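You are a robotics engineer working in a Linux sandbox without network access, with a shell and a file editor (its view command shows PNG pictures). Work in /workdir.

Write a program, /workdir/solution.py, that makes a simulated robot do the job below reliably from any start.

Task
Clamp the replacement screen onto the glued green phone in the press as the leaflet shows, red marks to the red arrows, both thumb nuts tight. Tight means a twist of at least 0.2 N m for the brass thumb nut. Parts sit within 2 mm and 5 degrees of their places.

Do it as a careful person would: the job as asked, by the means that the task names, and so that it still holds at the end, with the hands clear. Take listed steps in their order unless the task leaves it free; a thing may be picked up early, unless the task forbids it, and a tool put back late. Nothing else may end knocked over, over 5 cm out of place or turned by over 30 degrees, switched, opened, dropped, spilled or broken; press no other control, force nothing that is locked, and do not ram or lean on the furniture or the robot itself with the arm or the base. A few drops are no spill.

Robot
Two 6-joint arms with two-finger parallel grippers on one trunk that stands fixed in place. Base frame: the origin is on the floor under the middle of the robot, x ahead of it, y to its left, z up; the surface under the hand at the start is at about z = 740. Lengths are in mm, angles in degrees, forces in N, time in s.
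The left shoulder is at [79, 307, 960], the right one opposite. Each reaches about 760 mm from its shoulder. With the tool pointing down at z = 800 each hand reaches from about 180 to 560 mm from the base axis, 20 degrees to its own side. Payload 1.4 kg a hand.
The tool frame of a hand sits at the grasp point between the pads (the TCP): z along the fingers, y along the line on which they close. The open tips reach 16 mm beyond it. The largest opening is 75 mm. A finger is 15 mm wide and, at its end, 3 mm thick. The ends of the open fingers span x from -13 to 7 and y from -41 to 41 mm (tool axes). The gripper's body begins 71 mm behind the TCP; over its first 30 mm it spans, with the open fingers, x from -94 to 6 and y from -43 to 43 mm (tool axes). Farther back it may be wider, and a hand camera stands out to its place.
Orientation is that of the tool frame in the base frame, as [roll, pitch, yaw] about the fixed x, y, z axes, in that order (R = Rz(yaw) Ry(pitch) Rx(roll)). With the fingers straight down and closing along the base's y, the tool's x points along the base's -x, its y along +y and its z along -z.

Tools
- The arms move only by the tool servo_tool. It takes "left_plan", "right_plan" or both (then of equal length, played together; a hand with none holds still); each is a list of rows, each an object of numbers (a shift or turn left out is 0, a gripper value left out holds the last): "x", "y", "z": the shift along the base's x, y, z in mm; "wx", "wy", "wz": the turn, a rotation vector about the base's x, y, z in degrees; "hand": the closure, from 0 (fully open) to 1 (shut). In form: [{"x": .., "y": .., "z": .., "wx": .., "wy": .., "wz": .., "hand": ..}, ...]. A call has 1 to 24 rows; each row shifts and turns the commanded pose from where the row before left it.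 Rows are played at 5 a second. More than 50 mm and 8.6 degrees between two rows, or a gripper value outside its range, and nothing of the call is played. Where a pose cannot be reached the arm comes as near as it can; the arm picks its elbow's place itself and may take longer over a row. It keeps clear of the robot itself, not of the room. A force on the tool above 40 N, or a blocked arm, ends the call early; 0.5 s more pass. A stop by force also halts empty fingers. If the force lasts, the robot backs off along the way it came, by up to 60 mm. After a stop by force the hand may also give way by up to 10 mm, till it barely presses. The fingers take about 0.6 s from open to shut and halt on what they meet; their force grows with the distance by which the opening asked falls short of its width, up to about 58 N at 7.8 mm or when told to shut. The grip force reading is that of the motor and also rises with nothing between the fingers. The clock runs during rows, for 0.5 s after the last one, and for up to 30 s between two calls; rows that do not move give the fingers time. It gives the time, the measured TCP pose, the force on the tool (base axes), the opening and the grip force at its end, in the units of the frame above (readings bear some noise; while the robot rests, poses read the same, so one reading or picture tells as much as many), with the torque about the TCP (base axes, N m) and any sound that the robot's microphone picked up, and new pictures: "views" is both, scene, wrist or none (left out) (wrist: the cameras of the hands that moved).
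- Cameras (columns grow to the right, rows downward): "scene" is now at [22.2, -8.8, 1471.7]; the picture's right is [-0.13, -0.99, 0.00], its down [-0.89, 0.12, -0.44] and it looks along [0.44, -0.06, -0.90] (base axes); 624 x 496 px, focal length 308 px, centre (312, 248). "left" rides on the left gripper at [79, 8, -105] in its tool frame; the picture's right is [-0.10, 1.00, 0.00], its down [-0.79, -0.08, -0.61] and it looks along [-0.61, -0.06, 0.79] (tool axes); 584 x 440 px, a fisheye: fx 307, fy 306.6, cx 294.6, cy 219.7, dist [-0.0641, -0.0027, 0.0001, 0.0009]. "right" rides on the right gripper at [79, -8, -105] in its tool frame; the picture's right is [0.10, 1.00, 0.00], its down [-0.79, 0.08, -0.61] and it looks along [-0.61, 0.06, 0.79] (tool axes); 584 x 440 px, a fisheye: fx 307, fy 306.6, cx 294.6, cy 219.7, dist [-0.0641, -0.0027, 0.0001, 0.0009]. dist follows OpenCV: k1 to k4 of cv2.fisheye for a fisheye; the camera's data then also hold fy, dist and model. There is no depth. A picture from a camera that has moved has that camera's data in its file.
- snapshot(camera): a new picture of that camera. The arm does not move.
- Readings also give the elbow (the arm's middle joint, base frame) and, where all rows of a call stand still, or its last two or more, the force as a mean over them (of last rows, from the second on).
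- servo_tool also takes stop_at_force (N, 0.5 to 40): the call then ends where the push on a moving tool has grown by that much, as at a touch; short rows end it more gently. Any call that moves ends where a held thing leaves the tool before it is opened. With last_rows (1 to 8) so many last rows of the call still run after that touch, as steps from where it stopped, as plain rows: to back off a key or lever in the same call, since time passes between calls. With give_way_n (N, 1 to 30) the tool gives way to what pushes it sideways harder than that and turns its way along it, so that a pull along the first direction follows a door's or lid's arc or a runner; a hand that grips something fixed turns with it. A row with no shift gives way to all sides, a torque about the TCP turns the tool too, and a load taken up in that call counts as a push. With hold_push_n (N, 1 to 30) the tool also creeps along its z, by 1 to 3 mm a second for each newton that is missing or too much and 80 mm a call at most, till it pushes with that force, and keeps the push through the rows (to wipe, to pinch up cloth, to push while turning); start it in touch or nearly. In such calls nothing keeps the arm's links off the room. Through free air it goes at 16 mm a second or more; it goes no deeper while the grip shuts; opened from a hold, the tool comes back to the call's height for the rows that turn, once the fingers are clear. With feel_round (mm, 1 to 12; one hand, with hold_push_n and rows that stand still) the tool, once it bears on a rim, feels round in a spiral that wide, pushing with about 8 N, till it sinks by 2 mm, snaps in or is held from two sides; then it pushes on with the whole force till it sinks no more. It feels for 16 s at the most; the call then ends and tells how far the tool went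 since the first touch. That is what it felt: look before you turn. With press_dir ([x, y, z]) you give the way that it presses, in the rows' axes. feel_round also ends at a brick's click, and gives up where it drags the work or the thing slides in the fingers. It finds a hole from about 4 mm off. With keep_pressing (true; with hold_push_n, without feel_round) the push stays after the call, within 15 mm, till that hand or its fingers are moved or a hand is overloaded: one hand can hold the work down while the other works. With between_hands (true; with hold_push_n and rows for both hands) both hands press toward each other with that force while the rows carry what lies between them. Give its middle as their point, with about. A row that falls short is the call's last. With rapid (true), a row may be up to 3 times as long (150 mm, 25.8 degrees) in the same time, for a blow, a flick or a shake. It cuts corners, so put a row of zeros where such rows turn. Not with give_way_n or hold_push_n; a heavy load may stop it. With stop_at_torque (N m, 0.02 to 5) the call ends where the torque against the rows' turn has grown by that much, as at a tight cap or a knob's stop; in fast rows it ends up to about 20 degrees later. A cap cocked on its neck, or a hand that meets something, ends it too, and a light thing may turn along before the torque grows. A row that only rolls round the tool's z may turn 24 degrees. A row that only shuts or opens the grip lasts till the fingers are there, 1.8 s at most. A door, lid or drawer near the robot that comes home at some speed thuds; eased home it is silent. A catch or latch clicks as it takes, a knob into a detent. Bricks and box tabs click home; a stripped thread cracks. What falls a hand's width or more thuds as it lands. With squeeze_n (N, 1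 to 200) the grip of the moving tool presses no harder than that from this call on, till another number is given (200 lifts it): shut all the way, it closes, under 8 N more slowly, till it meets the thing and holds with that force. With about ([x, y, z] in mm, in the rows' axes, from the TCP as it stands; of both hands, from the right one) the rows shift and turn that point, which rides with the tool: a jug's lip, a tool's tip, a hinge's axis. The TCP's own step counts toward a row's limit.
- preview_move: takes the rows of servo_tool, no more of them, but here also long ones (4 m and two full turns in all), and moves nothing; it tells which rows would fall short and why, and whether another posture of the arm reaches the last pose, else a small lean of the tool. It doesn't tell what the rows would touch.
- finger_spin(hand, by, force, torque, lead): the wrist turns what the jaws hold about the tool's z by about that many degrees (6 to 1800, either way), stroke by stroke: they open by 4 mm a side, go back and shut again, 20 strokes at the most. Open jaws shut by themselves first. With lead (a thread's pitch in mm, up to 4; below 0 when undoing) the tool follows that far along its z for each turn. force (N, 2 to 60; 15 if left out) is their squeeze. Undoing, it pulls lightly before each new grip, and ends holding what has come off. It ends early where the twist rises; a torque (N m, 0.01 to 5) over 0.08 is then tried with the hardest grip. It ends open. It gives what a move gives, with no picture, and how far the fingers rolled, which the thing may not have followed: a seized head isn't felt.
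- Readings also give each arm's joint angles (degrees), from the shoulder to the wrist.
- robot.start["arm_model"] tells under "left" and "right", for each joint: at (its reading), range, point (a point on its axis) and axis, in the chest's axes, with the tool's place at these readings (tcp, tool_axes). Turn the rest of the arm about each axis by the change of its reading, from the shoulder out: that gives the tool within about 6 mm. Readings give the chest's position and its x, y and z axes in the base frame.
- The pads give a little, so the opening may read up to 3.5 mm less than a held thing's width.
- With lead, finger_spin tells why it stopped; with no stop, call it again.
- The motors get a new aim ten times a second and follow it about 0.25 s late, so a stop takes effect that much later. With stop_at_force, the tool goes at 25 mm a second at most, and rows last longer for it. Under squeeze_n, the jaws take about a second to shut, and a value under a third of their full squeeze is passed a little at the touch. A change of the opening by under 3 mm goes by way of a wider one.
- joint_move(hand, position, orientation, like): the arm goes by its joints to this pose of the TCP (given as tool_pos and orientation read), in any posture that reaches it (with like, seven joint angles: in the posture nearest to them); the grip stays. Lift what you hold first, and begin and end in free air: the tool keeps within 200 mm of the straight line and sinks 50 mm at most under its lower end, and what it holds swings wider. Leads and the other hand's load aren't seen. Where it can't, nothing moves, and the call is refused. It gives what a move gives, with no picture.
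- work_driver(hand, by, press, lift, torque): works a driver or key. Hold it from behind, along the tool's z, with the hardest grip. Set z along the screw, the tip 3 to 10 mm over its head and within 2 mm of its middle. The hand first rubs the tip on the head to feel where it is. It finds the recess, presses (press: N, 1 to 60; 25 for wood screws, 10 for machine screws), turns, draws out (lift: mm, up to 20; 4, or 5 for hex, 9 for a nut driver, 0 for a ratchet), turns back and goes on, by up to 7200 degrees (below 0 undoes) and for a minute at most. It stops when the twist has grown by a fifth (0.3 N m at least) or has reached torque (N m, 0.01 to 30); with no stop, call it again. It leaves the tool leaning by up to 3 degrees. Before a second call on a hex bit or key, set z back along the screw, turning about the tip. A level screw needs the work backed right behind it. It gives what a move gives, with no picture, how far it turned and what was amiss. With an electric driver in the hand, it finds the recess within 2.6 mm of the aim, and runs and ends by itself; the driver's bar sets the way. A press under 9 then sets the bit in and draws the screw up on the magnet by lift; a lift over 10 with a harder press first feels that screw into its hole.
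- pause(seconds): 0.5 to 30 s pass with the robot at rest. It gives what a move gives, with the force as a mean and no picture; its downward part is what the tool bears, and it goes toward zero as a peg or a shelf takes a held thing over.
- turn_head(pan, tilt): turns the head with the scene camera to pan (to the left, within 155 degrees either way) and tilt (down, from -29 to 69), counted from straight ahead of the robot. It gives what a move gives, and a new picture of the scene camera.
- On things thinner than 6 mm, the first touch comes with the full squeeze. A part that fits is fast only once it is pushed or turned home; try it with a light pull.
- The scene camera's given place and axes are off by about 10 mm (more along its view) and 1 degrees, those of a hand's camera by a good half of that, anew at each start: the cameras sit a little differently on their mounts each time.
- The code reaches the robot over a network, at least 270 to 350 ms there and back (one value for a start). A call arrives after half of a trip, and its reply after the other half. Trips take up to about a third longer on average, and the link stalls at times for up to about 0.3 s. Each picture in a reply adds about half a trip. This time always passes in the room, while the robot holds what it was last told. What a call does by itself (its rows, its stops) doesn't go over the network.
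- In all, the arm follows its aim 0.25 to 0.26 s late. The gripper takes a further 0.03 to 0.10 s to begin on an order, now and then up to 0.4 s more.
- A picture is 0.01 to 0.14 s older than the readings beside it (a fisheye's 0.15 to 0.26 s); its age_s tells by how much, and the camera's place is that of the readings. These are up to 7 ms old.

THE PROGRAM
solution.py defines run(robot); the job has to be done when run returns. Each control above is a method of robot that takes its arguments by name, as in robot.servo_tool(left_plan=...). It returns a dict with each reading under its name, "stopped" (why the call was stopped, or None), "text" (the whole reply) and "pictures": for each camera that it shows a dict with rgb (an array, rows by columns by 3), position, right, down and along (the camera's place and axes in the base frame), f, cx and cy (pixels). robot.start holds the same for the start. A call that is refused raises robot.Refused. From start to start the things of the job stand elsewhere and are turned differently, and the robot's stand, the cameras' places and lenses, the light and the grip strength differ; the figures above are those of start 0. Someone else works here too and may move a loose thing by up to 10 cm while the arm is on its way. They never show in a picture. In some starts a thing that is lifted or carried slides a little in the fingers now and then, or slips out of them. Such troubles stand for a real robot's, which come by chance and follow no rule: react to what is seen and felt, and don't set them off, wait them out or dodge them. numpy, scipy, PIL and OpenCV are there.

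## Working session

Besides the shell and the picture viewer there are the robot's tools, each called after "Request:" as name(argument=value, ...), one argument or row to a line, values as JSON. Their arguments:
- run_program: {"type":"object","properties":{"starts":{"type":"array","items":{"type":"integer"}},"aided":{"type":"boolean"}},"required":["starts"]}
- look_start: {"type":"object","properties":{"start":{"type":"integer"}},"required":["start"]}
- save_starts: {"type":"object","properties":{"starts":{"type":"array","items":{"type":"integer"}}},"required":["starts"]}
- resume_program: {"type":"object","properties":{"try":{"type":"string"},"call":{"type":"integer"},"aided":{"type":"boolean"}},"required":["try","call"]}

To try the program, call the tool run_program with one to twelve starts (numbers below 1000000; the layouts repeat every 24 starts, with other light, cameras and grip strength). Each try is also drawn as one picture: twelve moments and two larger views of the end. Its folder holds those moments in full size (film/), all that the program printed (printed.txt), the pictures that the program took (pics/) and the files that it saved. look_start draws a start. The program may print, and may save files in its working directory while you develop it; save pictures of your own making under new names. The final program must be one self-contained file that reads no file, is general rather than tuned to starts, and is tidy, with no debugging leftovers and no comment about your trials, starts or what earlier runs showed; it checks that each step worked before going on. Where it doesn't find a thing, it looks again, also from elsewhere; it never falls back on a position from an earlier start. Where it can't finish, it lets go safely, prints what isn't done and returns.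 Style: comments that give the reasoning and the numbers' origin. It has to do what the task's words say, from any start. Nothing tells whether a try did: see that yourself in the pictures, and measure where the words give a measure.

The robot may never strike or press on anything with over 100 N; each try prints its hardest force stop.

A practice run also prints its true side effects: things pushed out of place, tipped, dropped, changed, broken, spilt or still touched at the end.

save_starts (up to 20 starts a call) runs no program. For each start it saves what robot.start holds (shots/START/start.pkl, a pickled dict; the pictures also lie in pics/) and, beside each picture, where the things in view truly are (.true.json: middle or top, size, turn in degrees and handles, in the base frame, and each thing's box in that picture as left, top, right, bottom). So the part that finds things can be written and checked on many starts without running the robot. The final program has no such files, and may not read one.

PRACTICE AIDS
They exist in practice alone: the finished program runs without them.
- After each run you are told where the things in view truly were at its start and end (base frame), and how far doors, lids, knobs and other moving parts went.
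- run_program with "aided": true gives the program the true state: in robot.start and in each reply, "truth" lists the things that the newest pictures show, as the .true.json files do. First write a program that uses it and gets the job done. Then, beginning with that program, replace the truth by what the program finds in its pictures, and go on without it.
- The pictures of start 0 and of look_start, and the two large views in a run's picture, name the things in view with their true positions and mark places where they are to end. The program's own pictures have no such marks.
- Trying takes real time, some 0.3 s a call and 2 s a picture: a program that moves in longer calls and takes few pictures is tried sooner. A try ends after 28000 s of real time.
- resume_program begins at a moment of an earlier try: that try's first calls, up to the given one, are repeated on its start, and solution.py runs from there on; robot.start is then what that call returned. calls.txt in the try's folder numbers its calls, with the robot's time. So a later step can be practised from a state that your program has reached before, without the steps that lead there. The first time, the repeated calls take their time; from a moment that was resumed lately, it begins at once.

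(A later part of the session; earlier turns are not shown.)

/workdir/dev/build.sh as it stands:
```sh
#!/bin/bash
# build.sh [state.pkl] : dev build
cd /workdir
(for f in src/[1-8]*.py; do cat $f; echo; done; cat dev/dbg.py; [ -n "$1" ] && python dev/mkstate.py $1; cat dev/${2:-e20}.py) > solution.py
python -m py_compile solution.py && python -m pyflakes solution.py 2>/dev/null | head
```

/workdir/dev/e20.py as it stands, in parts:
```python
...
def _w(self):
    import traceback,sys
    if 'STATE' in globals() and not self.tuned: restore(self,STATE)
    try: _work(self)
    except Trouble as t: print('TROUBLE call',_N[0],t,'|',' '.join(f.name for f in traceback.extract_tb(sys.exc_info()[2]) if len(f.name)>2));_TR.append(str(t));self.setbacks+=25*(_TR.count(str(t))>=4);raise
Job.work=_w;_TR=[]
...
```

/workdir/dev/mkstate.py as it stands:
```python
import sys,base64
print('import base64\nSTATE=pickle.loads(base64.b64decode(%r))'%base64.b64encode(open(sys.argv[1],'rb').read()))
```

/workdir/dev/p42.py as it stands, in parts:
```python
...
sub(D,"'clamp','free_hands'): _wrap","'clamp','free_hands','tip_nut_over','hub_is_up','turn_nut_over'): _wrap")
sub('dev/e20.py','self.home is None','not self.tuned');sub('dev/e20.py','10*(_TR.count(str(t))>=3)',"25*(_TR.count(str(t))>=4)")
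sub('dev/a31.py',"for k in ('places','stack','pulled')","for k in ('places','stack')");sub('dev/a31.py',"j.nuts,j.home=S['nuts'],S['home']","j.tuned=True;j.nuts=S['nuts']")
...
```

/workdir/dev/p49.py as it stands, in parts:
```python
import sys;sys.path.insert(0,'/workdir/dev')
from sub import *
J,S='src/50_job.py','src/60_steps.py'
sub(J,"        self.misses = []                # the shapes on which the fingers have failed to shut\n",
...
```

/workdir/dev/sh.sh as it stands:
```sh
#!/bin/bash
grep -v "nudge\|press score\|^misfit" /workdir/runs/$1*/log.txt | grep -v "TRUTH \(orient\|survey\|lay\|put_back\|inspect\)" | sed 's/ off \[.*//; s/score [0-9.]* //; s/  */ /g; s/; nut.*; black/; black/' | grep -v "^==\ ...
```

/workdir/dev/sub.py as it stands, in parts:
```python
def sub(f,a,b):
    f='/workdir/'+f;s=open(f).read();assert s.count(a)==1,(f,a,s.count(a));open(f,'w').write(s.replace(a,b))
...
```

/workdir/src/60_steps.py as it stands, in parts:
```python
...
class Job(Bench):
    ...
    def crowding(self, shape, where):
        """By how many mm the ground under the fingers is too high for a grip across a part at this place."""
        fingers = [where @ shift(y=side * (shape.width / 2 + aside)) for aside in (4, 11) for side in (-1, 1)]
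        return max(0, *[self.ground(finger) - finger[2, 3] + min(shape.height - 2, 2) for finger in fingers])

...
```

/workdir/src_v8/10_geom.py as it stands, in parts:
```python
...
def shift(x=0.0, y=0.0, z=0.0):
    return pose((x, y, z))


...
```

```bash
cd /workdir && dev/sh.sh 052 | grep -v "screen's mark" | head -50
```

```text
 TRUTH free_hands phone 407,-74,758 -88 t0; screen 349,-44,752 -87 t23; pad 429,-425,756 -90 t0; plate 517,-425,757 -90 t0; black 433,-425,747 -90 t0; grey 481,145,746 -8
 see#13 l grey board share 0.97 hits 106 at [492.05 157.68 746.43 0.15 -0.15 -86.39] vs guess [-2.83 0.96 0.43 0.2 -0.01 -1.39]
 see#15 l screen share 0.88 hits 126 at [358.58 -35.74 755.21 17.39 -17.61 -86.51] vs guess [ 0.61 0.05 0.21 22.42 -0.73 -0.72]
 see#17 l screen share 0.84 hits 134 at [357.72 -35.36 756.19 18.03 -17.74 -86.06] vs guess [-0.41 -0.41 1.23 0.52 0.38 0.32]
 settle in 2 calls, to call 19 [-0.84 0.2 -0.61 0.23 -0.27 -0.1 ]
 settle in 13 calls, to call 32 [ 0.11 -0.14 3.59 -0.82 -0.87 -0.5 ]
 settle in 4 calls, to call 36 [-0.88 0.03 2.9 -0.79 -0.95 -0.9 ]
shut screen 0.4 [0.57 0.44 0.27] blocked
 TRUTH pick_part phone 407,-74,758 -88 t0; screen 350,-44,752 -88 t24; pad 429,-425,756 -90 t0; plate 517,-425,757 -90 t0; black 433,-425,747 -90 t0; grey 481,145,746 -86
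TROUBLE call 37 the fingers shut to 0 mm, not on the screen | work lay put_back pick_part grasp
 TRUTH free_hands phone 407,-74,758 -88 t0; screen 352,-44,752 -88 t25; pad 429,-425,756 -90 t0; plate 517,-425,757 -90 t0; black 433,-425,747 -90 t0; grey 481,145,746 -8
 see#46 l grey board share 0.95 hits 105 at [494.53 156.36 746.4 -0.1 -0.29 -86.36] vs guess [-3.23 2.29 0.4 0.11 -0.25 -1.36]
 see#48 l screen share 1.00 hits 134 at [364.28 -37.56 755.95 18.75 -19.16 -86.97] vs guess [-0.05 0.78 0.95 24.25 -0.68 -0.4 ]
 see#50 l screen share 0.95 hits 97 at [363.79 -38.04 757.42 19.25 -19.42 -86.61] vs guess [0.49 0.13 1.54 0.51 0.2 0.27]
 settle in 2 calls, to call 52 [ 0.3 -0.41 -1.44 0.14 -0.29 -0.16]
 settle in 13 calls, to call 65 [ 1.21 -0. 4.09 -0.39 -0.51 -0.43]
 settle in 4 calls, to call 69 [ 1.17 0.22 3.21 -0.63 -0.73 -0.42]
 !call 70 servo_tool stopped in row 5 (left hand): the held thing left the tool; the commanded pose is now the measured one ['stopped in row 5 (left hand): the held thing
 TRUTH pick_part phone 407,-74,758 -88 t0; screen 352,-44,752 -87 t25; pad 429,-425,756 -90 t0; plate 517,-425,757 -90 t0; black 433,-425,747 -90 t0; grey 481,145,746 -86
TROUBLE call 72 a move ended early (stopped in row 5 (left hand): the held thing left the tool; the commanded pose is now the measured one) | work lay put_back pick_part 
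 TRUTH free_hands phone 407,-74,758 -88 t0; screen 352,-44,752 -86 t25; pad 429,-425,756 -90 t0; plate 517,-425,757 -90 t0; black 433,-425,747 -90 t0; grey 481,145,746 -8
 see#81 l grey board share 0.95 hits 100 at [489.25 160.4 746.25 0.05 -0.02 -86.3 ] vs guess [-3.88 2.49 0.25 0.05 0.01 -0.3 ]
 see#83 l screen share 0.92 hits 135 at [358.87 -32.8 756.06 19.24 -18.99 -85.5 ] vs guess [ 0.19 0.36 1.06 24.54 -0.48 0.05]
 see#85 l screen share 0.92 hits 142 at [358.05 -31.79 755.97 19.98 -18.97 -85.14] vs guess [-1.05 -0.73 0.24 0.49 0.52 0.19]
 settle in 3 calls, to call 88 [-0.59 0.36 0.59 -0.19 0.04 0.21]
 settle in 13 calls, to call 101 [-0.28 1.42 3.87 0.32 -0.53 -0.3 ]
 settle in 4 calls, to call 105 [-0.82 1.48 2.66 0.05 -0.34 0.04]
shut screen 0.2 [-46.72 1.19 0.25] blocked
 TRUTH pick_part phone 407,-74,758 -88 t0; screen 352,-44,752 -88 t25; pad 429,-425,756 -90 t0; plate 517,-425,757 -90 t0; black 433,-425,747 -90 t0
TROUBLE call 106 the fingers shut to 0 mm, not on the screen | work lay put_back pick_part grasp
 TRUTH free_hands phone 407,-74,758 -88 t0; screen 339,-41,749 -88 t17; pad 429,-425,756 -90 t0; plate 517,-425,757 -90 t0; black 433,-425,747 -90 t0; grey 481,145,746 -8
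 see#115 l grey board share 0.96 hits 100 at [491.26 158.27 745.98 0.04 0.1 -86.34] vs guess [-2.69 0.75 -0.02 -0.04 0.09 -1.34]
 see#117 l screen share 0.94 hits 143 at [348.56 -32.12 751.79 11.88 -12.35 -87.93] vs guess [ 0.66 0.91 -3.21 15.48 -0.57 -0.51]
 see#119 l screen share 0.98 hits 155 at [348.48 -32.38 752.83 13.36 -13.08 -87.74] vs guess [ 0.26 0.19 1.03 1.42 0.47 -0. ]
 settle in 7 calls, to call 126 [-0.52 0.9 -1.16 0.45 0.43 0.41]
 TRUTH pick_part phone 407,-74,758 -88 t0; screen 330,-6,741 -88 t0; pad 429,-425,756 -90 t0; plate 517,-425,757 -90 t0; black 433,-425,747 -90 t0; grey 481,145,746 -86 t
TROUBLE call 127 the screen had to be pushed clear | work lay put_back pick_part
 TRUTH free_hands phone 407,-74,758 -88 t0; screen 330,-6,741 -88 t0; pad 429,-425,756 -90 t0; plate 517,-425,757 -90 t0; black 433,-425,747 -90 t0; grey 481,145,746 -86 
 TRUTH pick_part phone 407,-74,758 -88 t0; screen 330,-6,741 -88 t0; pad 429,-425,756 -90 t0; plate 517,-425,757 -90 t0; black 433,-425,747 -90 t0
 see#135 l grey board share 0.98 hits 105 at [494.45 155.63 746.39 0.01 -0.2 -86.29] vs guess [-3.58 1.89 0.39 0.13 -0.13 -1.29]
 see#137 l screen share 0.89 hits 64 at [342.7 20.99 745.9 -7.12 -3.59 -86.78] vs guess [-20.88 6.56 -9.1 -2.33 -6.85 2.09]
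 see#139 l screen share 0.53 hits 82 at [344.09 14.03 746.41 -2.31 -3.98 -86.25] vs guess [ 7.04 1.01 -0.29 3.45 2.73 0.47]
 TRUTH pick_part phone 407,-74,758 -88 t0; screen 330,-6,741 -88 t0; pad 429,-425,756 -90 t0; plate 517,-425,757 -90 t0; black 433,-425,747 -90 t0
TROUBLE call 139 the screen is not where it was expected | work lay put_back pick_part see_part see
 TRUTH free_hands phone 407,-74,758 -88 t0; screen 330,-6,741 -88 t0; pad 429,-425,756 -90 t0; plate 517,-425,757 -90 t0; black 433,-425,747 -90 t0; grey 481,145,746 -86 
 TRUTH pick_part phone 407,-74,758 -88 t0; screen 330,-6,741 -88 t0; pad 429,-425,756 -90 t0; plate 517,-425,757 -90 t0; black 433,-425,747 -90 t0
 see#147 l grey board share 0.99 hits 107 at [487.61 161.11 746.01 -0.15 0.1 -86.34] vs guess [-4.43 0.84 0.01 -0.16 -0.03 -0.34]
 see#149 l screen share 0.87 hits 120 at [336.66 5.81 744.89 -0.28 0.85 -88.22] vs guess [ 0.02 6.02 -10.11 -0.71 0.38 -0.23]
 see#151 l screen share 0.99 hits 155 at [337.41 7.33 744.44 -0.41 -0.16 -87.71] vs guess [-1.5 0.8 -0.45 -0.16 -0.36 0.51]
 settle in 1 calls, to call 152 [ 0.37 0.04 0.63 -0.1 -0.01 -0.02]
```

```bash
cd /workdir && dev/sh.sh 052 | grep -v "screen's mark" | tail -n +51;  dev/build.sh runs/047_start59/s166.pkl e28
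```

```text
 settle in 13 calls, to call 165 [-0.54 0.66 12.32 0.47 -0.42 -0. ]
 settle in 4 calls, to call 169 [ 1.07 0.19 11.9 0.58 -0.82 0.09]
shut screen 0.3 [-30.69 1.44 8.68] blocked
 TRUTH pick_part phone 407,-74,758 -88 t0; screen 330,-6,741 -88 t0; pad 429,-425,756 -90 t0; plate 517,-425,757 -90 t0; black 433,-425,747 -90 t0
TROUBLE call 170 the fingers shut to 0 mm, not on the screen | work lay put_back pick_part grasp
 TRUTH free_hands phone 407,-74,758 -88 t0; screen 330,-6,741 -88 t0; pad 429,-425,756 -90 t0; plate 517,-425,757 -90 t0; black 433,-425,747 -90 t0; grey 481,145,746 -86 
 TRUTH pick_part phone 407,-74,758 -88 t0; screen 330,-6,741 -88 t0; pad 429,-425,756 -90 t0; plate 517,-425,757 -90 t0; black 433,-425,747 -90 t0
 see#179 l grey board share 0.98 hits 103 at [491.82 157.75 746.14 0.01 0.01 -86.35] vs guess [-2.76 1.33 0.14 0. 0.02 -1.35]
 see#181 l screen share 0.94 hits 137 at [339.42 4.22 744.56 -1.04 1.04 -88.08] vs guess [ -0.8 4.81 -10.44 -1.33 0.02 -0.08]
 see#183 l screen share 0.97 hits 151 at [340.73 4.71 743.19 -0.43 0.14 -87.88] vs guess [-0.45 1.33 -1.37 -0.37 -0.18 0.2 ]
 settle in 3 calls, to call 186 [ 0.27 -0.78 0.5 -0.43 0.39 0.05]
 settle in 13 calls, to call 199 [-1.75 1.22 1.7 0.05 -0.08 -0.11]
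shut screen 53.9 [-46.2 -1.76 -1.02] 
 TRUTH pick_part phone 407,-74,758 -88 t0; screen 330,-6,741 -88 t0; pad 429,-425,756 -90 t0; plate 517,-425,757 -90 t0; black 433,-425,747 -90 t0
 settle in 2 calls, to call 202 [-2.72 1.54 0.84 0.16 0.65 -0.14]
 TRUTH set_down phone 407,-74,758 -88 t0; screen 530,147,754 -86 t0; pad 429,-425,756 -90 t0; plate 517,-425,757 -90 t0; black 433,-425,747 -90 t0; base 407,-74,765 -88 t
 see#205 l screen share 0.78 hits 122 at [538.06 158.96 744.15 5.01 10.61 -87.95] vs guess [ 0.54 -5.54 -8.83 -3.26 10.1 -1.87]
 see#207 l screen share 0.70 hits 111 at [537.93 158.6 751.97 -0.5 4.92 -87.74] vs guess [-1.01 -0.6 7.74 -0.03 -7.16 0.22]
 settle in 2 calls, to call 209 [ 0.71 0.42 1.49 -0.23 -0.11 -0.07]
 settle in 2 calls, to call 211 [-0.81 0.54 -0.33 -0.01 -0.08 0. ]
shut screen 54.1 [-1.75 -1.04 -3.33] 
 TRUTH pick_part phone 407,-74,758 -88 t0; screen 527,147,754 -87 t0; pad 429,-425,756 -90 t0; plate 517,-425,757 -90 t0; black 433,-425,747 -90 t0; base 407,-74,765 -88 
 see#215 l screen share 0.97 hits 128 at [351.22 -46.48 819.65 0.61 -3.3 -87.04] vs guess [-3.09 -0.05 2.69 3.15 -2.67 0.34]
 see#217 l screen share 0.90 hits 119 at [415.28 -63.46 775.93 -0.86 0.01 -88.96] vs guess [-0.09 0.01 -2.03 -0.62 -0.28 -0.4 ]
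 TRUTH place_part phone 407,-74,758 -88 t0; screen 407,-75,771 -88 t1; pad 429,-425,756 -90 t0; plate 517,-425,757 -90 t0; black 433,-425,747 -90 t0; grey 481,145,746 -86
RESULT screen [-0.71 0.48 -0.02 0.01 -0.03 0.69]
END laid screen
Traceback (most recent call last):
 File "solution.py", line 1767, in run
 try: body(Spy(robot))
 ~~~~^^^^^^^^^^^^
 File "solution.py", line 1783, in body
 _run(r);r.snapshot(camera='scene');print('END',r.last['clock'],'calls',_N[0])
 ~~~~^^^
 File "solution.py", line 1691, in run
 job.work()
 ~~~~~~~~^^
 File "solution.py", line 1778, in _w
 try: _work(self)
 ~~~~~^^^^^^
 File "solution.py", line 1120, in work
 self.lay(shape)
 ~~~~~~~~^^^^^^^
 File "solution.py", line 1788, in _l
 _lay(self,shape);print('END laid',shape.name);raise ZeroDivisionError
 ^^^^^^^^^^^^^^^^^^^^^^^
ZeroDivisionError
```

Request:
resume_program(
  try="047_start59",
  call=166,
  aided=true,
)

```text
start 59: the program ran to its end; ended at 670 s after 135 calls; force stops 0; side effects: none; picture: runs/053_start59/film.png
truly, at the start (base frame, mm): glued green phone middle [373.0, 252.0, 757.0], turned -93.0 degrees; replacement screen middle [469.0, 247.0, 754.0], turned -93.0 degrees; yellow rubber pad middle [441.0, -392.0, 756.0], turned -86.0 degrees; blue pressure plate middle [529.0, -386.0, 757.0], turned -86.0 degrees; brass thumb nut middle [359.0, -115.0, 747.0], turned -97.0 degrees; brass thumb nut middle [711.0, -318.0, 747.0], turned -79.0 degrees; grey screen board middle [419.0, 250.0, 746.0], turned -93.0 degrees; screen press base middle [515.0, -70.0, 765.0], turned -90.0 degrees; black press board middle [445.0, -392.0, 747.0], turned -86.0 degrees; press leaflet middle [733.0, -24.0, 873.0], turned -87.0 degrees
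truly, at the end (base frame, mm): glued green phone middle [465.0, -18.0, 758.0], turned -88.0 degrees; replacement screen middle [465.0, -17.0, 760.0], turned -88.0 degrees; yellow rubber pad middle [466.0, -17.0, 765.0], turned -88.0 degrees; blue pressure plate middle [525.0, -385.0, 757.0], turned -86.0 degrees; brass thumb nut middle [359.0, -115.0, 747.0], turned -97.0 degrees; screen press base middle [465.0, -18.0, 765.0], turned -88.0 degrees; press leaflet middle [733.0, -24.0, 873.0], turned -87.0 degrees; grey screen board middle [419.0, 250.0, 746.0], turned -93.0 degrees; black press board middle [445.0, -392.0, 747.0], turned -86.0 degrees
FAIL ZeroDivisionError()
['the pad has been shifted', 'a move ended early (stopped in row 11 (right hand): the held thing left the tool; the commanded pose is now the measured one)'] ['END laid pad\n']
```

```bash
cd /workdir && dev/sh.sh 053 | sed 's/phone.*; pad/pad/' | head -40
```

```text
 TRUTH free_hands pad 463,-17,765 -89 t0; plate 548,-81,744 -85 t0; black 445,-392,747 -86 t0; grey 419,250,746 -93 t
 see#13 r black board share 1.00 hits 103 at [ 445.31 -394.46 745.78 -0.17 0.06 -86.61] vs guess [ 3.84 -5.72 -0.22 -0.15 -0.07 -0.61]
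 see#16 r plate share 0.96 hits 129 at [549.84 -77.33 749.54 0.12 0.22 -84.73] vs guess [ 1.61 8.58 -11.46 -0.05 0.22 -0.73]
 see#18 r plate share 0.90 hits 135 at [550.75 -80.95 749.56 0.14 -0.2 -84.89] vs guess [ 3.68 0.58 0.02 0.22 -0.05 -0.16]
 settle in 6 calls, to call 24 [-0.05 -0.38 -0.56 -0.01 0.12 -0.08]
 settle in 6 calls, to call 30 [-0.83 1.02 0.28 -0.42 0.08 0.21]
shut plate 53.2 [28.83 -0.71 -5.01] 
 TRUTH pick_part pad 463,-17,765 -89 t0; plate 548,-81,744 -84 t0; black 445,-392,747 -86 t0; grey 419,250,746 -93 t0
 settle in 2 calls, to call 33 [-2. -0.87 0.35 -0.45 0.37 0.11]
 TRUTH set_down pad 463,-17,765 -89 t0; plate 525,-385,757 -86 t0; black 445,-392,747 -86 t0; grey 419,250,746 -93 t0
 see#37 r pad share 0.99 hits 96 at [461.98 -14.57 767.98 -0.21 -0.19 -88.84] vs guess [-1.67 -1.67 0.35 -0.08 -0.15 -0.42]
RESULT pad [-1.67 -1.67 0.35 -0.08 -0.15 -0.42]
TROUBLE call 37 the pad has been shifted | work lay
 TRUTH free_hands pad 463,-17,765 -89 t0; plate 525,-385,757 -86 t0; black 445,-392,747 -86 t0; grey 419,250,746 -93 
 see#45 r pad share 1.00 hits 97 at [461.99 -17.06 767.96 0.02 -0.13 -89.08] vs guess [-1.72 -1.63 0.33 -0.11 -0.14 -0.46]
RESULT pad [-1.72 -1.63 0.33 -0.11 -0.14 -0.46]
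 see#49 r black board share 0.98 hits 104 at [ 444.74 -398.79 745.61 -0.03 0.52 -87.11] vs guess [ 7.42 -6.24 -0.39 -0.34 0.32 -1.11]
 see#52 r pad share 1.00 hits 96 at [462.46 -16.63 767.16 -0.32 0.05 -89.22] vs guess [-1.04 -5. 8.16 -0.24 -0.17 -1.22]
 see#54 r pad share 0.98 hits 94 at [461.97 -17.55 767.73 -0.02 0.12 -89.38] vs guess [ 0.91 -0.51 0.57 -0.08 0.07 -0.15]
 settle in 1 calls, to call 55 [ 1.07 -0.46 0.53 0.16 -0.07 0. ]
shut pad 53.3 [ 0.3 0.95 -3.73] 
 TRUTH pick_part pad 463,-17,765 -89 t0; plate 525,-385,757 -86 t0; black 445,-392,747 -86 t0
 settle in 2 calls, to call 58 [-0.68 0.37 0.18 -0.34 0.23 0.06]
 TRUTH set_down pad 440,-393,756 -86 t0; plate 525,-385,757 -86 t0; black 445,-392,747 -86 t0; grey 419,250,746 -93 t
 see#63 l screen's mark share 1.00 hits 56 at [463.31 -17.55 762.27 -0.46 0.19 -87.01] vs guess [-0.64 -0.39 -0.03 0.01 -0.05 0.09]
RESULT screen [-0.64 -0.39 -0.03 0.01 -0.05 0.09]
 see#67 r pad share 1.00 hits 96 at [ 441.71 -398.23 757.55 -0.75 -0.92 -86.78] vs guess [-0.4 1.94 -2.45 0.08 -1.08 0.36]
 see#69 r pad share 0.97 hits 104 at [ 441.46 -396.77 758.79 -0.41 -0.35 -86.72] vs guess [ 0.17 -1.27 -0.08 -0.05 -0.48 0.02]
 settle in 3 calls, to call 72 [ 0.61 0.65 -0.83 -0.2 -0.12 0.02]
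shut pad 53.7 [-0.39 0.44 -4.38] 
 TRUTH pick_part pad 441,-393,756 -86 t1; plate 525,-385,757 -86 t0; black 445,-392,747 -86 t0; grey 419,250,746 -93 
 see#76 r pad share 0.92 hits 78 at [404.07 -29.74 823.24 0.63 0.6 -87.37] vs guess [ 1.01 0.11 1.37 -0.03 0.48 0.04]
 !call 77 servo_tool stopped in row 11 (right hand): the held thing left the tool; the commanded pose is now the measured one ['stopped in row 11 (right hand): the held t
 TRUTH place_part pad 470,-8,765 -88 t0; plate 525,-385,757 -86 t0; black 445,-392,747 -86 t0
TROUBLE call 79 a move ended early (stopped in row 11 (right hand): the held thing left the tool; the commanded pose is now the measured one) | work lay place_part misfit
 TRUTH free_hands pad 470,-8,765 -88 t0; plate 525,-385,757 -86 t0; black 445,-392,747 -86 t0; grey 419,250,746 -93 t
 see#88 r pad share 1.00 hits 95 at [470.33 -4.01 767.98 -0.28 -0.07 -87.81] vs guess [-10.59 5.37 0.38 -0.08 -0.29 0.83]
RESULT pad [-10.59 5.37 0.38 -0.08 -0.29 0.83]
 see#92 r black board share 0.97 hits 112 at [ 445.7 -395.09 745.41 -0.28 0.19 -87.14] vs guess [ 5.83 -6.96 -0.59 -0.3 -0.05 -1.14]
 see#95 r pad share 0.99 hits 96 at [470.65 -3.82 768.34 -0.36 0.04 -87.78] vs guess [-1.65 -6.75 9.34 -0.26 -0.2 -1.78]
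```

```bash
cd /workdir && cat > dev/p50.py <<'E'
import sys;sys.path.insert(0,'/workdir/dev')
from sub import *
J,S='src/50_job.py','src/60_steps.py'
sub(S,"fingers = [where @ shift(y=side * (shape.width / 2 + aside)) for aside in (4, 11) for side in (-1, 1)]",
      "fingers = [where @ shift(x, side * (shape.width / 2 + aside)) for x in (-10, 10) for aside in (4, 11) for side in (-1, 1)]")
sub('dev/e20.py',">=4);raise",">=7);raise")
E
python dev/p50.py && dev/build.sh
```

```text
(no output)
```

Request:
run_program(
  starts=[71,72,73,74,75,76,77,78,79,80,81,82],
  aided=true,
)

```text
start 71: the program ran to its end; ended at 927 s after 428 calls; force stops 0; side effects: none; picture: runs/054_start71/film.png
truly, at the start (base frame, mm): glued green phone middle [482.0, 300.0, 757.0], turned -77.0 degrees; replacement screen middle [575.0, 322.0, 754.0], turned -77.0 degrees; yellow rubber pad middle [534.0, -311.0, 756.0], turned -97.0 degrees; blue pressure plate middle [622.0, -322.0, 757.0], turned -97.0 degrees; brass thumb nut middle [376.0, 46.0, 747.0], turned 161.0 degrees; brass thumb nut middle [401.0, -122.0, 747.0], turned 78.0 degrees; grey screen board middle [527.0, 311.0, 746.0], turned -77.0 degrees; screen press base middle [565.0, 30.0, 765.0], turned -90.0 degrees; black press board middle [538.0, -312.0, 747.0], turned -97.0 degrees
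truly, at the end (base frame, mm): glued green phone middle [558.0, 30.0, 758.0], turned -91.0 degrees; replacement screen middle [557.0, 30.0, 760.0], turned -91.0 degrees; yellow rubber pad middle [559.0, 30.0, 764.0], turned -91.0 degrees; blue pressure plate middle [558.0, 30.0, 771.0], turned -91.0 degrees; brass thumb nut middle [559.0, 108.0, 783.0], turned 123.0 degrees; brass thumb nut middle [556.0, -48.0, 783.0], turned 29.0 degrees; black press board middle [510.0, -309.0, 747.0], turned -97.0 degrees; grey screen board middle [527.0, 311.0, 746.0], turned -77.0 degrees
ok
[] ['The screen is clamped onto the phone and both nuts are tight.\n', 'END 926.0 calls 428\n']

start 72: the program ran to its end; ended at 1075 s after 522 calls; force stops 0; side effects: none; picture: runs/054_start72/film.png
truly, at the start (base frame, mm): glued green phone middle [439.0, 298.0, 757.0], turned -120.0 degrees; replacement screen middle [522.0, 250.0, 754.0], turned -120.0 degrees; yellow rubber pad middle [415.0, -296.0, 756.0], turned -68.0 degrees; blue pressure plate middle [496.0, -263.0, 757.0], turned -68.0 degrees; brass thumb nut middle [411.0, -393.0, 753.0], turned 101.0 degrees; brass thumb nut middle [365.0, -57.0, 747.0], turned -20.0 degrees; black press board middle [419.0, -295.0, 747.0], turned -68.0 degrees; grey screen board middle [479.0, 275.0, 746.0], turned -120.0 degrees; screen press base middle [465.0, -20.0, 765.0], turned -90.0 degrees
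truly, at the end (base frame, mm): glued green phone middle [453.0, -13.0, 758.0], turned -93.0 degrees; replacement screen middle [454.0, -13.0, 760.0], turned -93.0 degrees; yellow rubber pad middle [453.0, -13.0, 764.0], turned -93.0 degrees; blue pressure plate middle [453.0, -14.0, 771.0], turned -93.0 degrees; brass thumb nut middle [457.0, 64.0, 783.0], turned 112.0 degrees; brass thumb nut middle [449.0, -91.0, 783.0], turned -69.0 degrees; black press board middle [419.0, -295.0, 747.0], turned -68.0 degrees; grey screen board middle [479.0, 275.0, 746.0], turned -120.0 degrees
ok
['the plate could not be lined up'] ['The screen is clamped onto the phone and both nuts are tight.\n', 'END 1074.6 calls 522\n']

start 73: the program ran to its end; ended at 1280 s after 581 calls; force stops 0; side effects: none; picture: runs/054_start73/film.png
truly, at the start (base frame, mm): glued green phone middle [486.0, 288.0, 757.0], turned -70.0 degrees; replacement screen middle [576.0, 322.0, 754.0], turned -70.0 degrees; yellow rubber pad middle [572.0, -336.0, 756.0], turned -100.0 degrees; blue pressure plate middle [659.0, -350.0, 757.0], turned -100.0 degrees; brass thumb nut middle [399.0, -197.0, 747.0], turned -81.0 degrees; brass thumb nut middle [382.0, -411.0, 747.0], turned 89.0 degrees; screen press base middle [565.0, -20.0, 765.0], turned -90.0 degrees; grey screen board middle [529.0, 304.0, 746.0], turned -70.0 degrees; black press board middle [576.0, -336.0, 747.0], turned -100.0 degrees
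truly, at the end (base frame, mm): glued green phone middle [547.0, -18.0, 758.0], turned -90.0 degrees; replacement screen middle [547.0, -18.0, 760.0], turned -90.0 degrees; yellow rubber pad middle [547.0, -18.0, 764.0], turned -90.0 degrees; blue pressure plate middle [547.0, -19.0, 771.0], turned -90.0 degrees; brass thumb nut middle [546.0, 59.0, 783.0], turned -109.0 degrees; brass thumb nut middle [547.0, -97.0, 783.0], turned 83.0 degrees; grey screen board middle [529.0, 304.0, 746.0], turned -70.0 degrees; black press board middle [559.0, -333.0, 747.0], turned -100.0 degrees
ok
['a move ended early (stopped in row 20 (left hand): the held thing left the tool; the commanded pose is now the measured one)', 'a move ended early (stopped in row 8 (left hand): the held thing left the tool; the commanded pose is now the measured one)', 'a move ended early (stopped in row 24 (right hand): the held thing left the tool; the commanded pose is now the measured one)'] ['The screen is clamped onto the phone and both nuts are tight.\n', 'END 1279.2 calls 581\n']

start 74: the program ran to its end; ended at 963 s after 400 calls; force stops 0; side effects: none; picture: runs/054_start74/film.png
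truly, at the start (base frame, mm): glued green phone middle [450.0, 147.0, 757.0], turned -79.0 degrees; replacement screen middle [544.0, 165.0, 754.0], turned -79.0 degrees; yellow rubber pad middle [399.0, -442.0, 756.0], turned -101.0 degrees; blue pressure plate middle [485.0, -459.0, 757.0], turned -101.0 degrees; brass thumb nut middle [369.0, -33.0, 747.0], turned 141.0 degrees; brass thumb nut middle [585.0, -456.0, 747.0], turned -159.0 degrees; black press board middle [403.0, -443.0, 747.0], turned -101.0 degrees; grey screen board middle [495.0, 155.0, 746.0], turned -79.0 degrees
truly, at the end (base frame, mm): glued green phone middle [449.0, -103.0, 758.0], turned -91.0 degrees; replacement screen middle [449.0, -103.0, 760.0], turned -91.0 degrees; yellow rubber pad middle [450.0, -104.0, 764.0], turned -91.0 degrees; blue pressure plate middle [449.0, -104.0, 771.0], turned -91.0 degrees; brass thumb nut middle [448.0, -182.0, 783.0], turned 75.0 degrees; brass thumb nut middle [451.0, -26.0, 783.0], turned -144.0 degrees; black press board middle [403.0, -443.0, 747.0], turned -101.0 degrees; grey screen board middle [495.0, 155.0, 746.0], turned -79.0 degrees
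ok
['the nut is not where it was expected'] ['The screen is clamped onto the phone and both nuts are tight.\n', 'END 961.9 calls 400\n']

start 75: the program ran to its end; ended at 1146 s after 509 calls; force stops 0; side effects: none; picture: runs/054_start75/film.png
truly, at the start (base frame, mm): glued green phone middle [517.0, 293.0, 757.0], turned -72.0 degrees; replacement screen middle [608.0, 323.0, 754.0], turned -72.0 degrees; yellow rubber pad middle [504.0, -297.0, 756.0], turned -78.0 degrees; blue pressure plate middle [590.0, -279.0, 757.0], turned -78.0 degrees; brass thumb nut middle [327.0, 9.0, 747.0], turned 137.0 degrees; brass thumb nut middle [655.0, -24.0, 747.0], turned -43.0 degrees; screen press base middle [515.0, 30.0, 765.0], turned -90.0 degrees; black press board middle [508.0, -296.0, 747.0], turned -78.0 degrees; grey screen board middle [561.0, 307.0, 746.0], turned -72.0 degrees
truly, at the end (base frame, mm): glued green phone middle [497.0, 17.0, 758.0], turned -92.0 degrees; replacement screen middle [498.0, 17.0, 760.0], turned -92.0 degrees; yellow rubber pad middle [498.0, 17.0, 764.0], turned -92.0 degrees; blue pressure plate middle [498.0, 16.0, 771.0], turned -92.0 degrees; brass thumb nut middle [494.0, -61.0, 783.0], turned 70.0 degrees; brass thumb nut middle [500.0, 95.0, 783.0], turned -77.0 degrees; black press board middle [488.0, -299.0, 747.0], turned -78.0 degrees; grey screen board middle [525.0, 305.0, 746.0], turned -71.0 degrees
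ok
['a move ended early (stopped in row 19 (left hand): the held thing left the tool; the commanded pose is now the measured one)', 'a move ended early (stopped in row 18 (left hand): the held thing left the tool; the commanded pose is now the measured one)', 'a move ended early (stopped in row 14 (right hand): the held thing left the tool; the commanded pose is now the measured one)'] ['The screen is clamped onto the phone and both nuts are tight.\n', 'END 1145.8 calls 509\n']

start 76: the program ran to its end; ended at 2119 s after 939 calls; force stops 0; side effects: none; picture: runs/054_start76/film.png
truly, at the start (base frame, mm): glued green phone middle [446.0, 310.0, 757.0], turned -75.0 degrees; replacement screen middle [539.0, 335.0, 754.0], turned -75.0 degrees; yellow rubber pad middle [489.0, -268.0, 756.0], turned -82.0 degrees; blue pressure plate middle [577.0, -255.0, 757.0], turned -82.0 degrees; brass thumb nut middle [387.0, -101.0, 747.0], turned -45.0 degrees; brass thumb nut middle [445.0, 79.0, 747.0], turned -19.0 degrees; grey screen board middle [490.0, 322.0, 746.0], turned -75.0 degrees; black press board middle [493.0, -267.0, 747.0], turned -82.0 degrees
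truly, at the end (base frame, mm): glued green phone middle [548.0, 30.0, 758.0], turned -89.0 degrees; replacement screen middle [549.0, 31.0, 760.0], turned -89.0 degrees; yellow rubber pad middle [549.0, 31.0, 764.0], turned -90.0 degrees; blue pressure plate middle [548.0, 30.0, 771.0], turned -89.0 degrees; brass thumb nut middle [549.0, -47.0, 783.0], turned -96.0 degrees; brass thumb nut middle [547.0, 109.0, 783.0], turned -75.0 degrees; grey screen board middle [490.0, 322.0, 746.0], turned -75.0 degrees; black press board middle [495.0, -263.0, 747.0], turned -83.0 degrees
ok
['the pad has not settled in its place', 'a move ended early (stopped in row 11 (right hand): the held thing left the tool; the commanded pose is now the measured one)', 'a move ended early (stopped in row 4 (right hand): the held thing left the tool; the commanded pose is now the measured one)', 'the pad has been shifted', 'a move ended early (stopped in row 16 (right hand): the held thing left the tool; the commanded pose is now the measured one)', 'a move ended early (stopped in row 13 (right hand): the held thing left the tool; the commanded pose is now the measured one)', 'a move ended early (stopped in row 10 (right hand): the held thing left the tool; the commanded pose is now the measured one)', 'a move ended early (stopped in row 12 (right hand): the held thing left the tool; the commanded pose is now the measured one)', 'a move ended early (stopped in row 11 (right hand): the held thing left the tool; the commanded pose is now the measured one)', 'a nut had to be turned over'] ['The screen is clamped onto the phone and both nuts are tight.\n', 'END 2118.4 calls 939\n']

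start 77: the program ran to its end; ended at 1475 s after 761 calls; force stops 0; side effects: none; picture: runs/054_start77/film.png
truly, at the start (base frame, mm): glued green phone middle [493.0, 303.0, 757.0], turned -121.0 degrees; replacement screen middle [575.0, 253.0, 754.0], turned -121.0 degrees; yellow rubber pad middle [536.0, -227.0, 756.0], turned -84.0 degrees; blue pressure plate middle [624.0, -219.0, 757.0], turned -84.0 degrees; brass thumb nut middle [364.0, -331.0, 747.0], turned -52.0 degrees; brass thumb nut middle [367.0, -156.0, 747.0], turned 17.0 degrees; screen press base middle [515.0, 30.0, 765.0], turned -90.0 degrees; grey screen board middle [533.0, 279.0, 746.0], turned -121.0 degrees; black press board middle [540.0, -227.0, 747.0], turned -84.0 degrees
truly, at the end (base frame, mm): glued green phone middle [497.0, 26.0, 758.0], turned -91.0 degrees; replacement screen middle [497.0, 26.0, 760.0], turned -91.0 degrees; yellow rubber pad middle [499.0, 25.0, 764.0], turned -91.0 degrees; blue pressure plate middle [496.0, 25.0, 771.0], turned -91.0 degrees; brass thumb nut middle [495.0, -53.0, 783.0], turned -65.0 degrees; brass thumb nut middle [497.0, 103.0, 783.0], turned -9.0 degrees; grey screen board middle [533.0, 279.0, 746.0], turned -121.0 degrees; black press board middle [519.0, -236.0, 747.0], turned -84.0 degrees
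ok
['the plate could not be lined up', 'the plate could not be lined up', 'the nut is not where it was expected'] ['The screen is clamped onto the phone and both nuts are tight.\n', 'END 1474.5 calls 761\n']

start 78: the program ran to its end; ended at 1367 s after 605 calls; force stops 0; side effects: none; picture: runs/054_start78/film.png
truly, at the start (base frame, mm): glued green phone middle [376.0, 351.0, 757.0], turned -86.0 degrees; replacement screen middle [472.0, 357.0, 754.0], turned -86.0 degrees; yellow rubber pad middle [549.0, -232.0, 756.0], turned -87.0 degrees; blue pressure plate middle [636.0, -227.0, 757.0], turned -87.0 degrees; brass thumb nut middle [616.0, 117.0, 747.0], turned -88.0 degrees; brass thumb nut middle [399.0, 80.0, 747.0], turned 22.0 degrees; grey screen board middle [422.0, 354.0, 746.0], turned -86.0 degrees; screen press base middle [515.0, 80.0, 765.0], turned -90.0 degrees; black press board middle [553.0, -232.0, 747.0], turned -87.0 degrees
truly, at the end (base frame, mm): glued green phone middle [509.0, 63.0, 758.0], turned -88.0 degrees; replacement screen middle [509.0, 62.0, 760.0], turned -88.0 degrees; yellow rubber pad middle [509.0, 63.0, 764.0], turned -88.0 degrees; blue pressure plate middle [509.0, 62.0, 771.0], turned -88.0 degrees; brass thumb nut middle [506.0, 140.0, 783.0], turned -142.0 degrees; brass thumb nut middle [512.0, -16.0, 783.0], turned -128.0 degrees; grey screen board middle [422.0, 354.0, 746.0], turned -86.0 degrees; black press board middle [538.0, -229.0, 747.0], turned -88.0 degrees
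ok
['the pad has not settled in its place', 'the fingers have missed the rib of the black board', 'the fingers have missed the rib of the black board'] ['The screen is clamped onto the phone and both nuts are tight.\n', 'END 1366.1 calls 605\n']

start 79: the program ran to its end; ended at 949 s after 436 calls; force stops 0; side effects: none; picture: runs/054_start79/film.png
truly, at the start (base frame, mm): glued green phone middle [398.0, 274.0, 757.0], turned -83.0 degrees; replacement screen middle [493.0, 286.0, 754.0], turned -83.0 degrees; yellow rubber pad middle [378.0, -193.0, 756.0], turned -89.0 degrees; blue pressure plate middle [466.0, -192.0, 757.0], turned -89.0 degrees; brass thumb nut middle [319.0, 104.0, 747.0], turned -78.0 degrees; brass thumb nut middle [545.0, -358.0, 747.0], turned 98.0 degrees; grey screen board middle [443.0, 279.0, 746.0], turned -83.0 degrees; screen press base middle [465.0, 30.0, 765.0], turned -90.0 degrees; black press board middle [382.0, -193.0, 747.0], turned -89.0 degrees
truly, at the end (base frame, mm): glued green phone middle [447.0, 34.0, 758.0], turned -91.0 degrees; replacement screen middle [448.0, 34.0, 760.0], turned -91.0 degrees; yellow rubber pad middle [448.0, 34.0, 764.0], turned -91.0 degrees; blue pressure plate middle [447.0, 34.0, 771.0], turned -91.0 degrees; brass thumb nut middle [446.0, -44.0, 783.0], turned -149.0 degrees; brass thumb nut middle [449.0, 112.0, 783.0], turned 105.0 degrees; grey screen board middle [443.0, 279.0, 746.0], turned -83.0 degrees; black press board middle [382.0, -193.0, 747.0], turned -89.0 degrees
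ok
[] ['The screen is clamped onto the phone and both nuts are tight.\n', 'END 948.2 calls 436\n']

start 80: the program ran to its end; ended at 924 s after 425 calls; force stops 0; side effects: none; picture: runs/054_start80/film.png
truly, at the start (base frame, mm): glued green phone middle [461.0, 229.0, 757.0], turned -125.0 degrees; replacement screen middle [539.0, 173.0, 754.0], turned -125.0 degrees; yellow rubber pad middle [451.0, -442.0, 756.0], turned -82.0 degrees; blue pressure plate middle [538.0, -429.0, 757.0], turned -82.0 degrees; brass thumb nut middle [335.0, -89.0, 747.0], turned -75.0 degrees; brass thumb nut middle [632.0, -384.0, 747.0], turned -91.0 degrees; black press board middle [455.0, -441.0, 747.0], turned -82.0 degrees; grey screen board middle [498.0, 202.0, 746.0], turned -125.0 degrees
truly, at the end (base frame, mm): glued green phone middle [504.0, -106.0, 758.0], turned -87.0 degrees; replacement screen middle [504.0, -106.0, 760.0], turned -87.0 degrees; yellow rubber pad middle [505.0, -106.0, 764.0], turned -87.0 degrees; blue pressure plate middle [504.0, -107.0, 771.0], turned -87.0 degrees; brass thumb nut middle [508.0, -184.0, 783.0], turned -134.0 degrees; brass thumb nut middle [499.0, -29.0, 783.0], turned -77.0 degrees; black press board middle [455.0, -441.0, 747.0], turned -82.0 degrees; grey screen board middle [498.0, 202.0, 746.0], turned -125.0 degrees
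ok
[] ['The screen is clamped onto the phone and both nuts are tight.\n', 'END 922.9 calls 425\n']

start 81: the program ran to its end; ended at 1226 s after 558 calls; force stops 0; side effects: none; picture: runs/054_start81/film.png
truly, at the start (base frame, mm): glued green phone middle [501.0, 179.0, 757.0], turned -68.0 degrees; replacement screen middle [590.0, 214.0, 754.0], turned -68.0 degrees; yellow rubber pad middle [569.0, -376.0, 756.0], turned -97.0 degrees; blue pressure plate middle [657.0, -386.0, 757.0], turned -97.0 degrees; brass thumb nut middle [459.0, -157.0, 747.0], turned 43.0 degrees; brass thumb nut middle [529.0, -463.0, 753.0], turned -40.0 degrees; grey screen board middle [544.0, 196.0, 746.0], turned -68.0 degrees; black press board middle [573.0, -376.0, 747.0], turned -97.0 degrees; screen press base middle [615.0, -120.0, 765.0], turned -90.0 degrees
truly, at the end (base frame, mm): glued green phone middle [607.0, -115.0, 758.0], turned -91.0 degrees; replacement screen middle [607.0, -115.0, 760.0], turned -91.0 degrees; yellow rubber pad middle [608.0, -114.0, 764.0], turned -91.0 degrees; blue pressure plate middle [607.0, -115.0, 771.0], turned -91.0 degrees; brass thumb nut middle [606.0, -193.0, 783.0], turned 1.0 degrees; brass thumb nut middle [608.0, -37.0, 783.0], turned -23.0 degrees; black press board middle [559.0, -369.0, 747.0], turned -97.0 degrees; grey screen board middle [520.0, 201.0, 746.0], turned -68.0 degrees
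ok
['the screen lies out of reach'] ['The screen is clamped onto the phone and both nuts are tight.\n', 'END 1224.8 calls 558\n']

start 82: the program ran to its end; ended at 1128 s after 395 calls; force stops 0; side effects: none; picture: runs/054_start82/film.png
truly, at the start (base frame, mm): glued green phone middle [435.0, 142.0, 757.0], turned -86.0 degrees; replacement screen middle [531.0, 149.0, 754.0], turned -86.0 degrees; yellow rubber pad middle [429.0, -425.0, 756.0], turned -90.0 degrees; blue pressure plate middle [517.0, -424.0, 757.0], turned -90.0 degrees; brass thumb nut middle [266.0, -356.0, 747.0], turned 10.0 degrees; brass thumb nut middle [755.0, -368.0, 747.0], turned 40.0 degrees; black press board middle [433.0, -425.0, 747.0], turned -90.0 degrees; screen press base middle [465.0, -120.0, 765.0], turned -90.0 degrees; grey screen board middle [481.0, 145.0, 746.0], turned -86.0 degrees
truly, at the end (base frame, mm): glued green phone middle [396.0, -80.0, 758.0], turned -89.0 degrees; replacement screen middle [395.0, -81.0, 760.0], turned -89.0 degrees; yellow rubber pad middle [395.0, -80.0, 764.0], turned -89.0 degrees; blue pressure plate middle [395.0, -81.0, 771.0], turned -89.0 degrees; brass thumb nut middle [396.0, -158.0, 789.0], turned 52.0 degrees; brass thumb nut middle [830.0, -376.0, 747.0], turned 40.0 degrees; black press board middle [433.0, -425.0, 747.0], turned -90.0 degrees; grey screen board middle [481.0, 145.0, 746.0], turned -86.0 degrees; screen press base middle [395.0, -80.0, 765.0], turned -89.0 degrees
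ok
['the nut is not where it was expected', 'what lies at [786. 488.] is out of reach', 'what lies at [ 810. -375.] is out of reach', 'what lies at [792. 444.] is out of reach', 'what lies at [786. 445.] is out of reach', 'what lies at [ 810. -373.] is out of reach', 'what lies at [783. 486.] is out of reach', 'what lies at [786. 445.] is out of reach', 'what lies at [ 810. -374.] is out of reach', 'what lies at [783. 485.] is out of reach', 'what lies at [794. 445.] is out of reach', 'what lies at [ 810. -373.] is out of reach', 'what lies at [784. 484.] is out of reach', 'what lies at [792. 446.] is out of reach', 'what lies at [ 810. -373.] is out of reach', 'what lies at [787. 485.] is out of reach', 'what lies at [794. 444.] is out of reach', 'what lies at [ 810. -374.] is out of reach', 'what lies at [ 810. -375.] is out of reach', 'what lies at [789. 488.] is out of reach', 'what lies at [795. 441.] is out of reach', 'what lies at [ 810. -374.] is out of reach', 'what lies at [789. 486.] is out of reach', 'what lies at [788. 442.] is out of reach', 'what lies at [785. 485.] is out of reach'] ['Not done: the left stud has no nut; the nuts are not tight.\n', 'END 1127.0 calls 395\n']
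```

```bash
cd /workdir; grep -n "TROUBLE\|RESULT\|^lowered\|^shut\|TRUTH \(place_part\|set_down\|tighten\|put_nut\)" runs/054_start77/log.txt | sed 's/  */ /g; s/; nut.*; base/; base/; s/screen .*; pad/pad/; s/; \(grey\|black\).*//' | cut -c1-170 | sed -n '5,75p'
```

```text
63:shut screen 54.3 [-0.82 -0.77 -0.26] 
98: TRUTH place_part phone 464,20,758 -91 t0; pad 536,-227,756 -84 t0; plate 624,-219,757 -84 t0; base 465,20,765 -91 t0
102:RESULT screen [-0.72 0.17 -0.02 0. -0.03 0.17]
114:shut pad 53.0 [-0.49 0.43 -3.18] 
142:lowered [ 0.5 -0.33 2.9 0.45 -0.1 -0.31] 3.200074626905383 [-0.9 -0.8 -0.3]
143: TRUTH place_part phone 464,20,758 -91 t0; pad 464,20,767 -91 t1; plate 624,-219,757 -84 t0; base 465,20,765 -91 t0
147:RESULT pad [-0.08 -0.36 0.32 0.08 -0.23 -0.33]
159:shut nut 25.9 [-1.5 1.04 -7.07] 
164: TRUTH set_down phone 464,20,758 -91 t0; pad 464,20,765 -91 t0; plate 624,-219,757 -84 t0; base 465,20,765 -91 t0
183:shut nut 25.9 [-1.6 -0.08 -9.36] 
190: TRUTH set_down phone 464,20,758 -91 t0; pad 464,20,765 -91 t0; plate 624,-219,757 -84 t0; base 465,20,765 -91 t0
229:shut plate 53.7 [-0.07 -2.46 -8.4 ] blocked
372: TRUTH place_part phone 464,20,758 -91 t0; pad 464,20,765 -91 t0; plate 462,18,794 -91 t1; base 465,20,765 -91 t0
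374:TROUBLE call 281 the plate could not be lined up | work lay place_part
382: TRUTH set_down phone 464,20,758 -91 t0; pad 464,20,765 -91 t0; plate 575,-230,757 -84 t0; base 465,20,765 -91 t0
396:RESULT pad [-0.07 -0.35 0.27 -0.1 -0.11 -0.36]
418:shut plate 53.7 [ 0.73 -3.88 -11.13] blocked
561: TRUTH place_part phone 464,20,758 -91 t0; pad 464,20,765 -91 t0; plate 463,18,794 -91 t0; base 465,20,765 -91 t0
563:TROUBLE call 414 the plate could not be lined up | work lay place_part
571: TRUTH set_down phone 464,20,758 -91 t0; pad 464,20,765 -91 t0; plate 569,-233,757 -84 t0; base 465,20,765 -91 t0
585:RESULT pad [ 0.22 -0.35 0.35 -0.06 0.08 -0.4 ]
607:shut plate 53.5 [ 0.38 -3.17 -7.75] blocked
662:lowered [ 1.23 -0.56 15.12 -0.44 0.2 -0.04] 15.533466593087983 [ 1.8 0.3 -0.6]
667: TRUTH place_part phone 464,20,758 -91 t0; pad 464,20,764 -91 t0; plate 464,19,773 -91 t1; base 465,20,765 -91 t0
671:RESULT plate [ 1.02 -0.22 0.35 0.12 0.43 -0.31]
679: TRUTH put_nut_on phone 465,20,758 -91 t0; pad 467,20,764 -91 t0; plate 465,19,771 -91 t0; base 465,20,765 -91 t0
680:TROUBLE call 499 the nut is not where it was expected | work put_nut_on pick_nut find_nut see_nut see
698:shut nut 25.9 [-1.34 -0.2 -7.42] 
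734: TRUTH put_nut_on phone 465,20,758 -91 t0; screen 466,21,760 -91 t0; plate 465,19,771 -91 t0; base 465,20,765 -91 t0
742:shut nut 26.1 [ 1.7 0.63 -5.73] 
760: TRUTH put_nut_on phone 465,20,758 -90 t0; pad 467,20,764 -91 t0; plate 464,20,771 -91 t0; base 465,20,765 -90 t0
848: TRUTH tighten_nut phone 464,20,758 -90 t0; pad 466,20,765 -91 t0; plate 464,19,772 -91 t0; base 464,20,765 -90 t0
854: TRUTH tighten_nut phone 464,20,758 -90 t0; pad 466,20,765 -91 t0; plate 464,19,772 -91 t0; base 464,20,765 -90 t0
860: TRUTH tighten_nut phone 464,20,758 -90 t0; pad 466,20,764 -91 t0; plate 464,19,771 -91 t0; base 464,20,765 -90 t0
866: TRUTH tighten_nut phone 464,20,758 -90 t0; pad 466,20,764 -91 t0; plate 464,19,771 -91 t0; base 464,20,765 -90 t0
872: TRUTH tighten_nut phone 464,20,758 -90 t0; pad 466,20,764 -91 t0; plate 464,19,771 -91 t0; base 464,20,765 -90 t0
878: TRUTH tighten_nut phone 464,20,758 -91 t0; pad 466,20,764 -91 t0; plate 464,20,771 -91 t0; base 464,20,765 -91 t0
```

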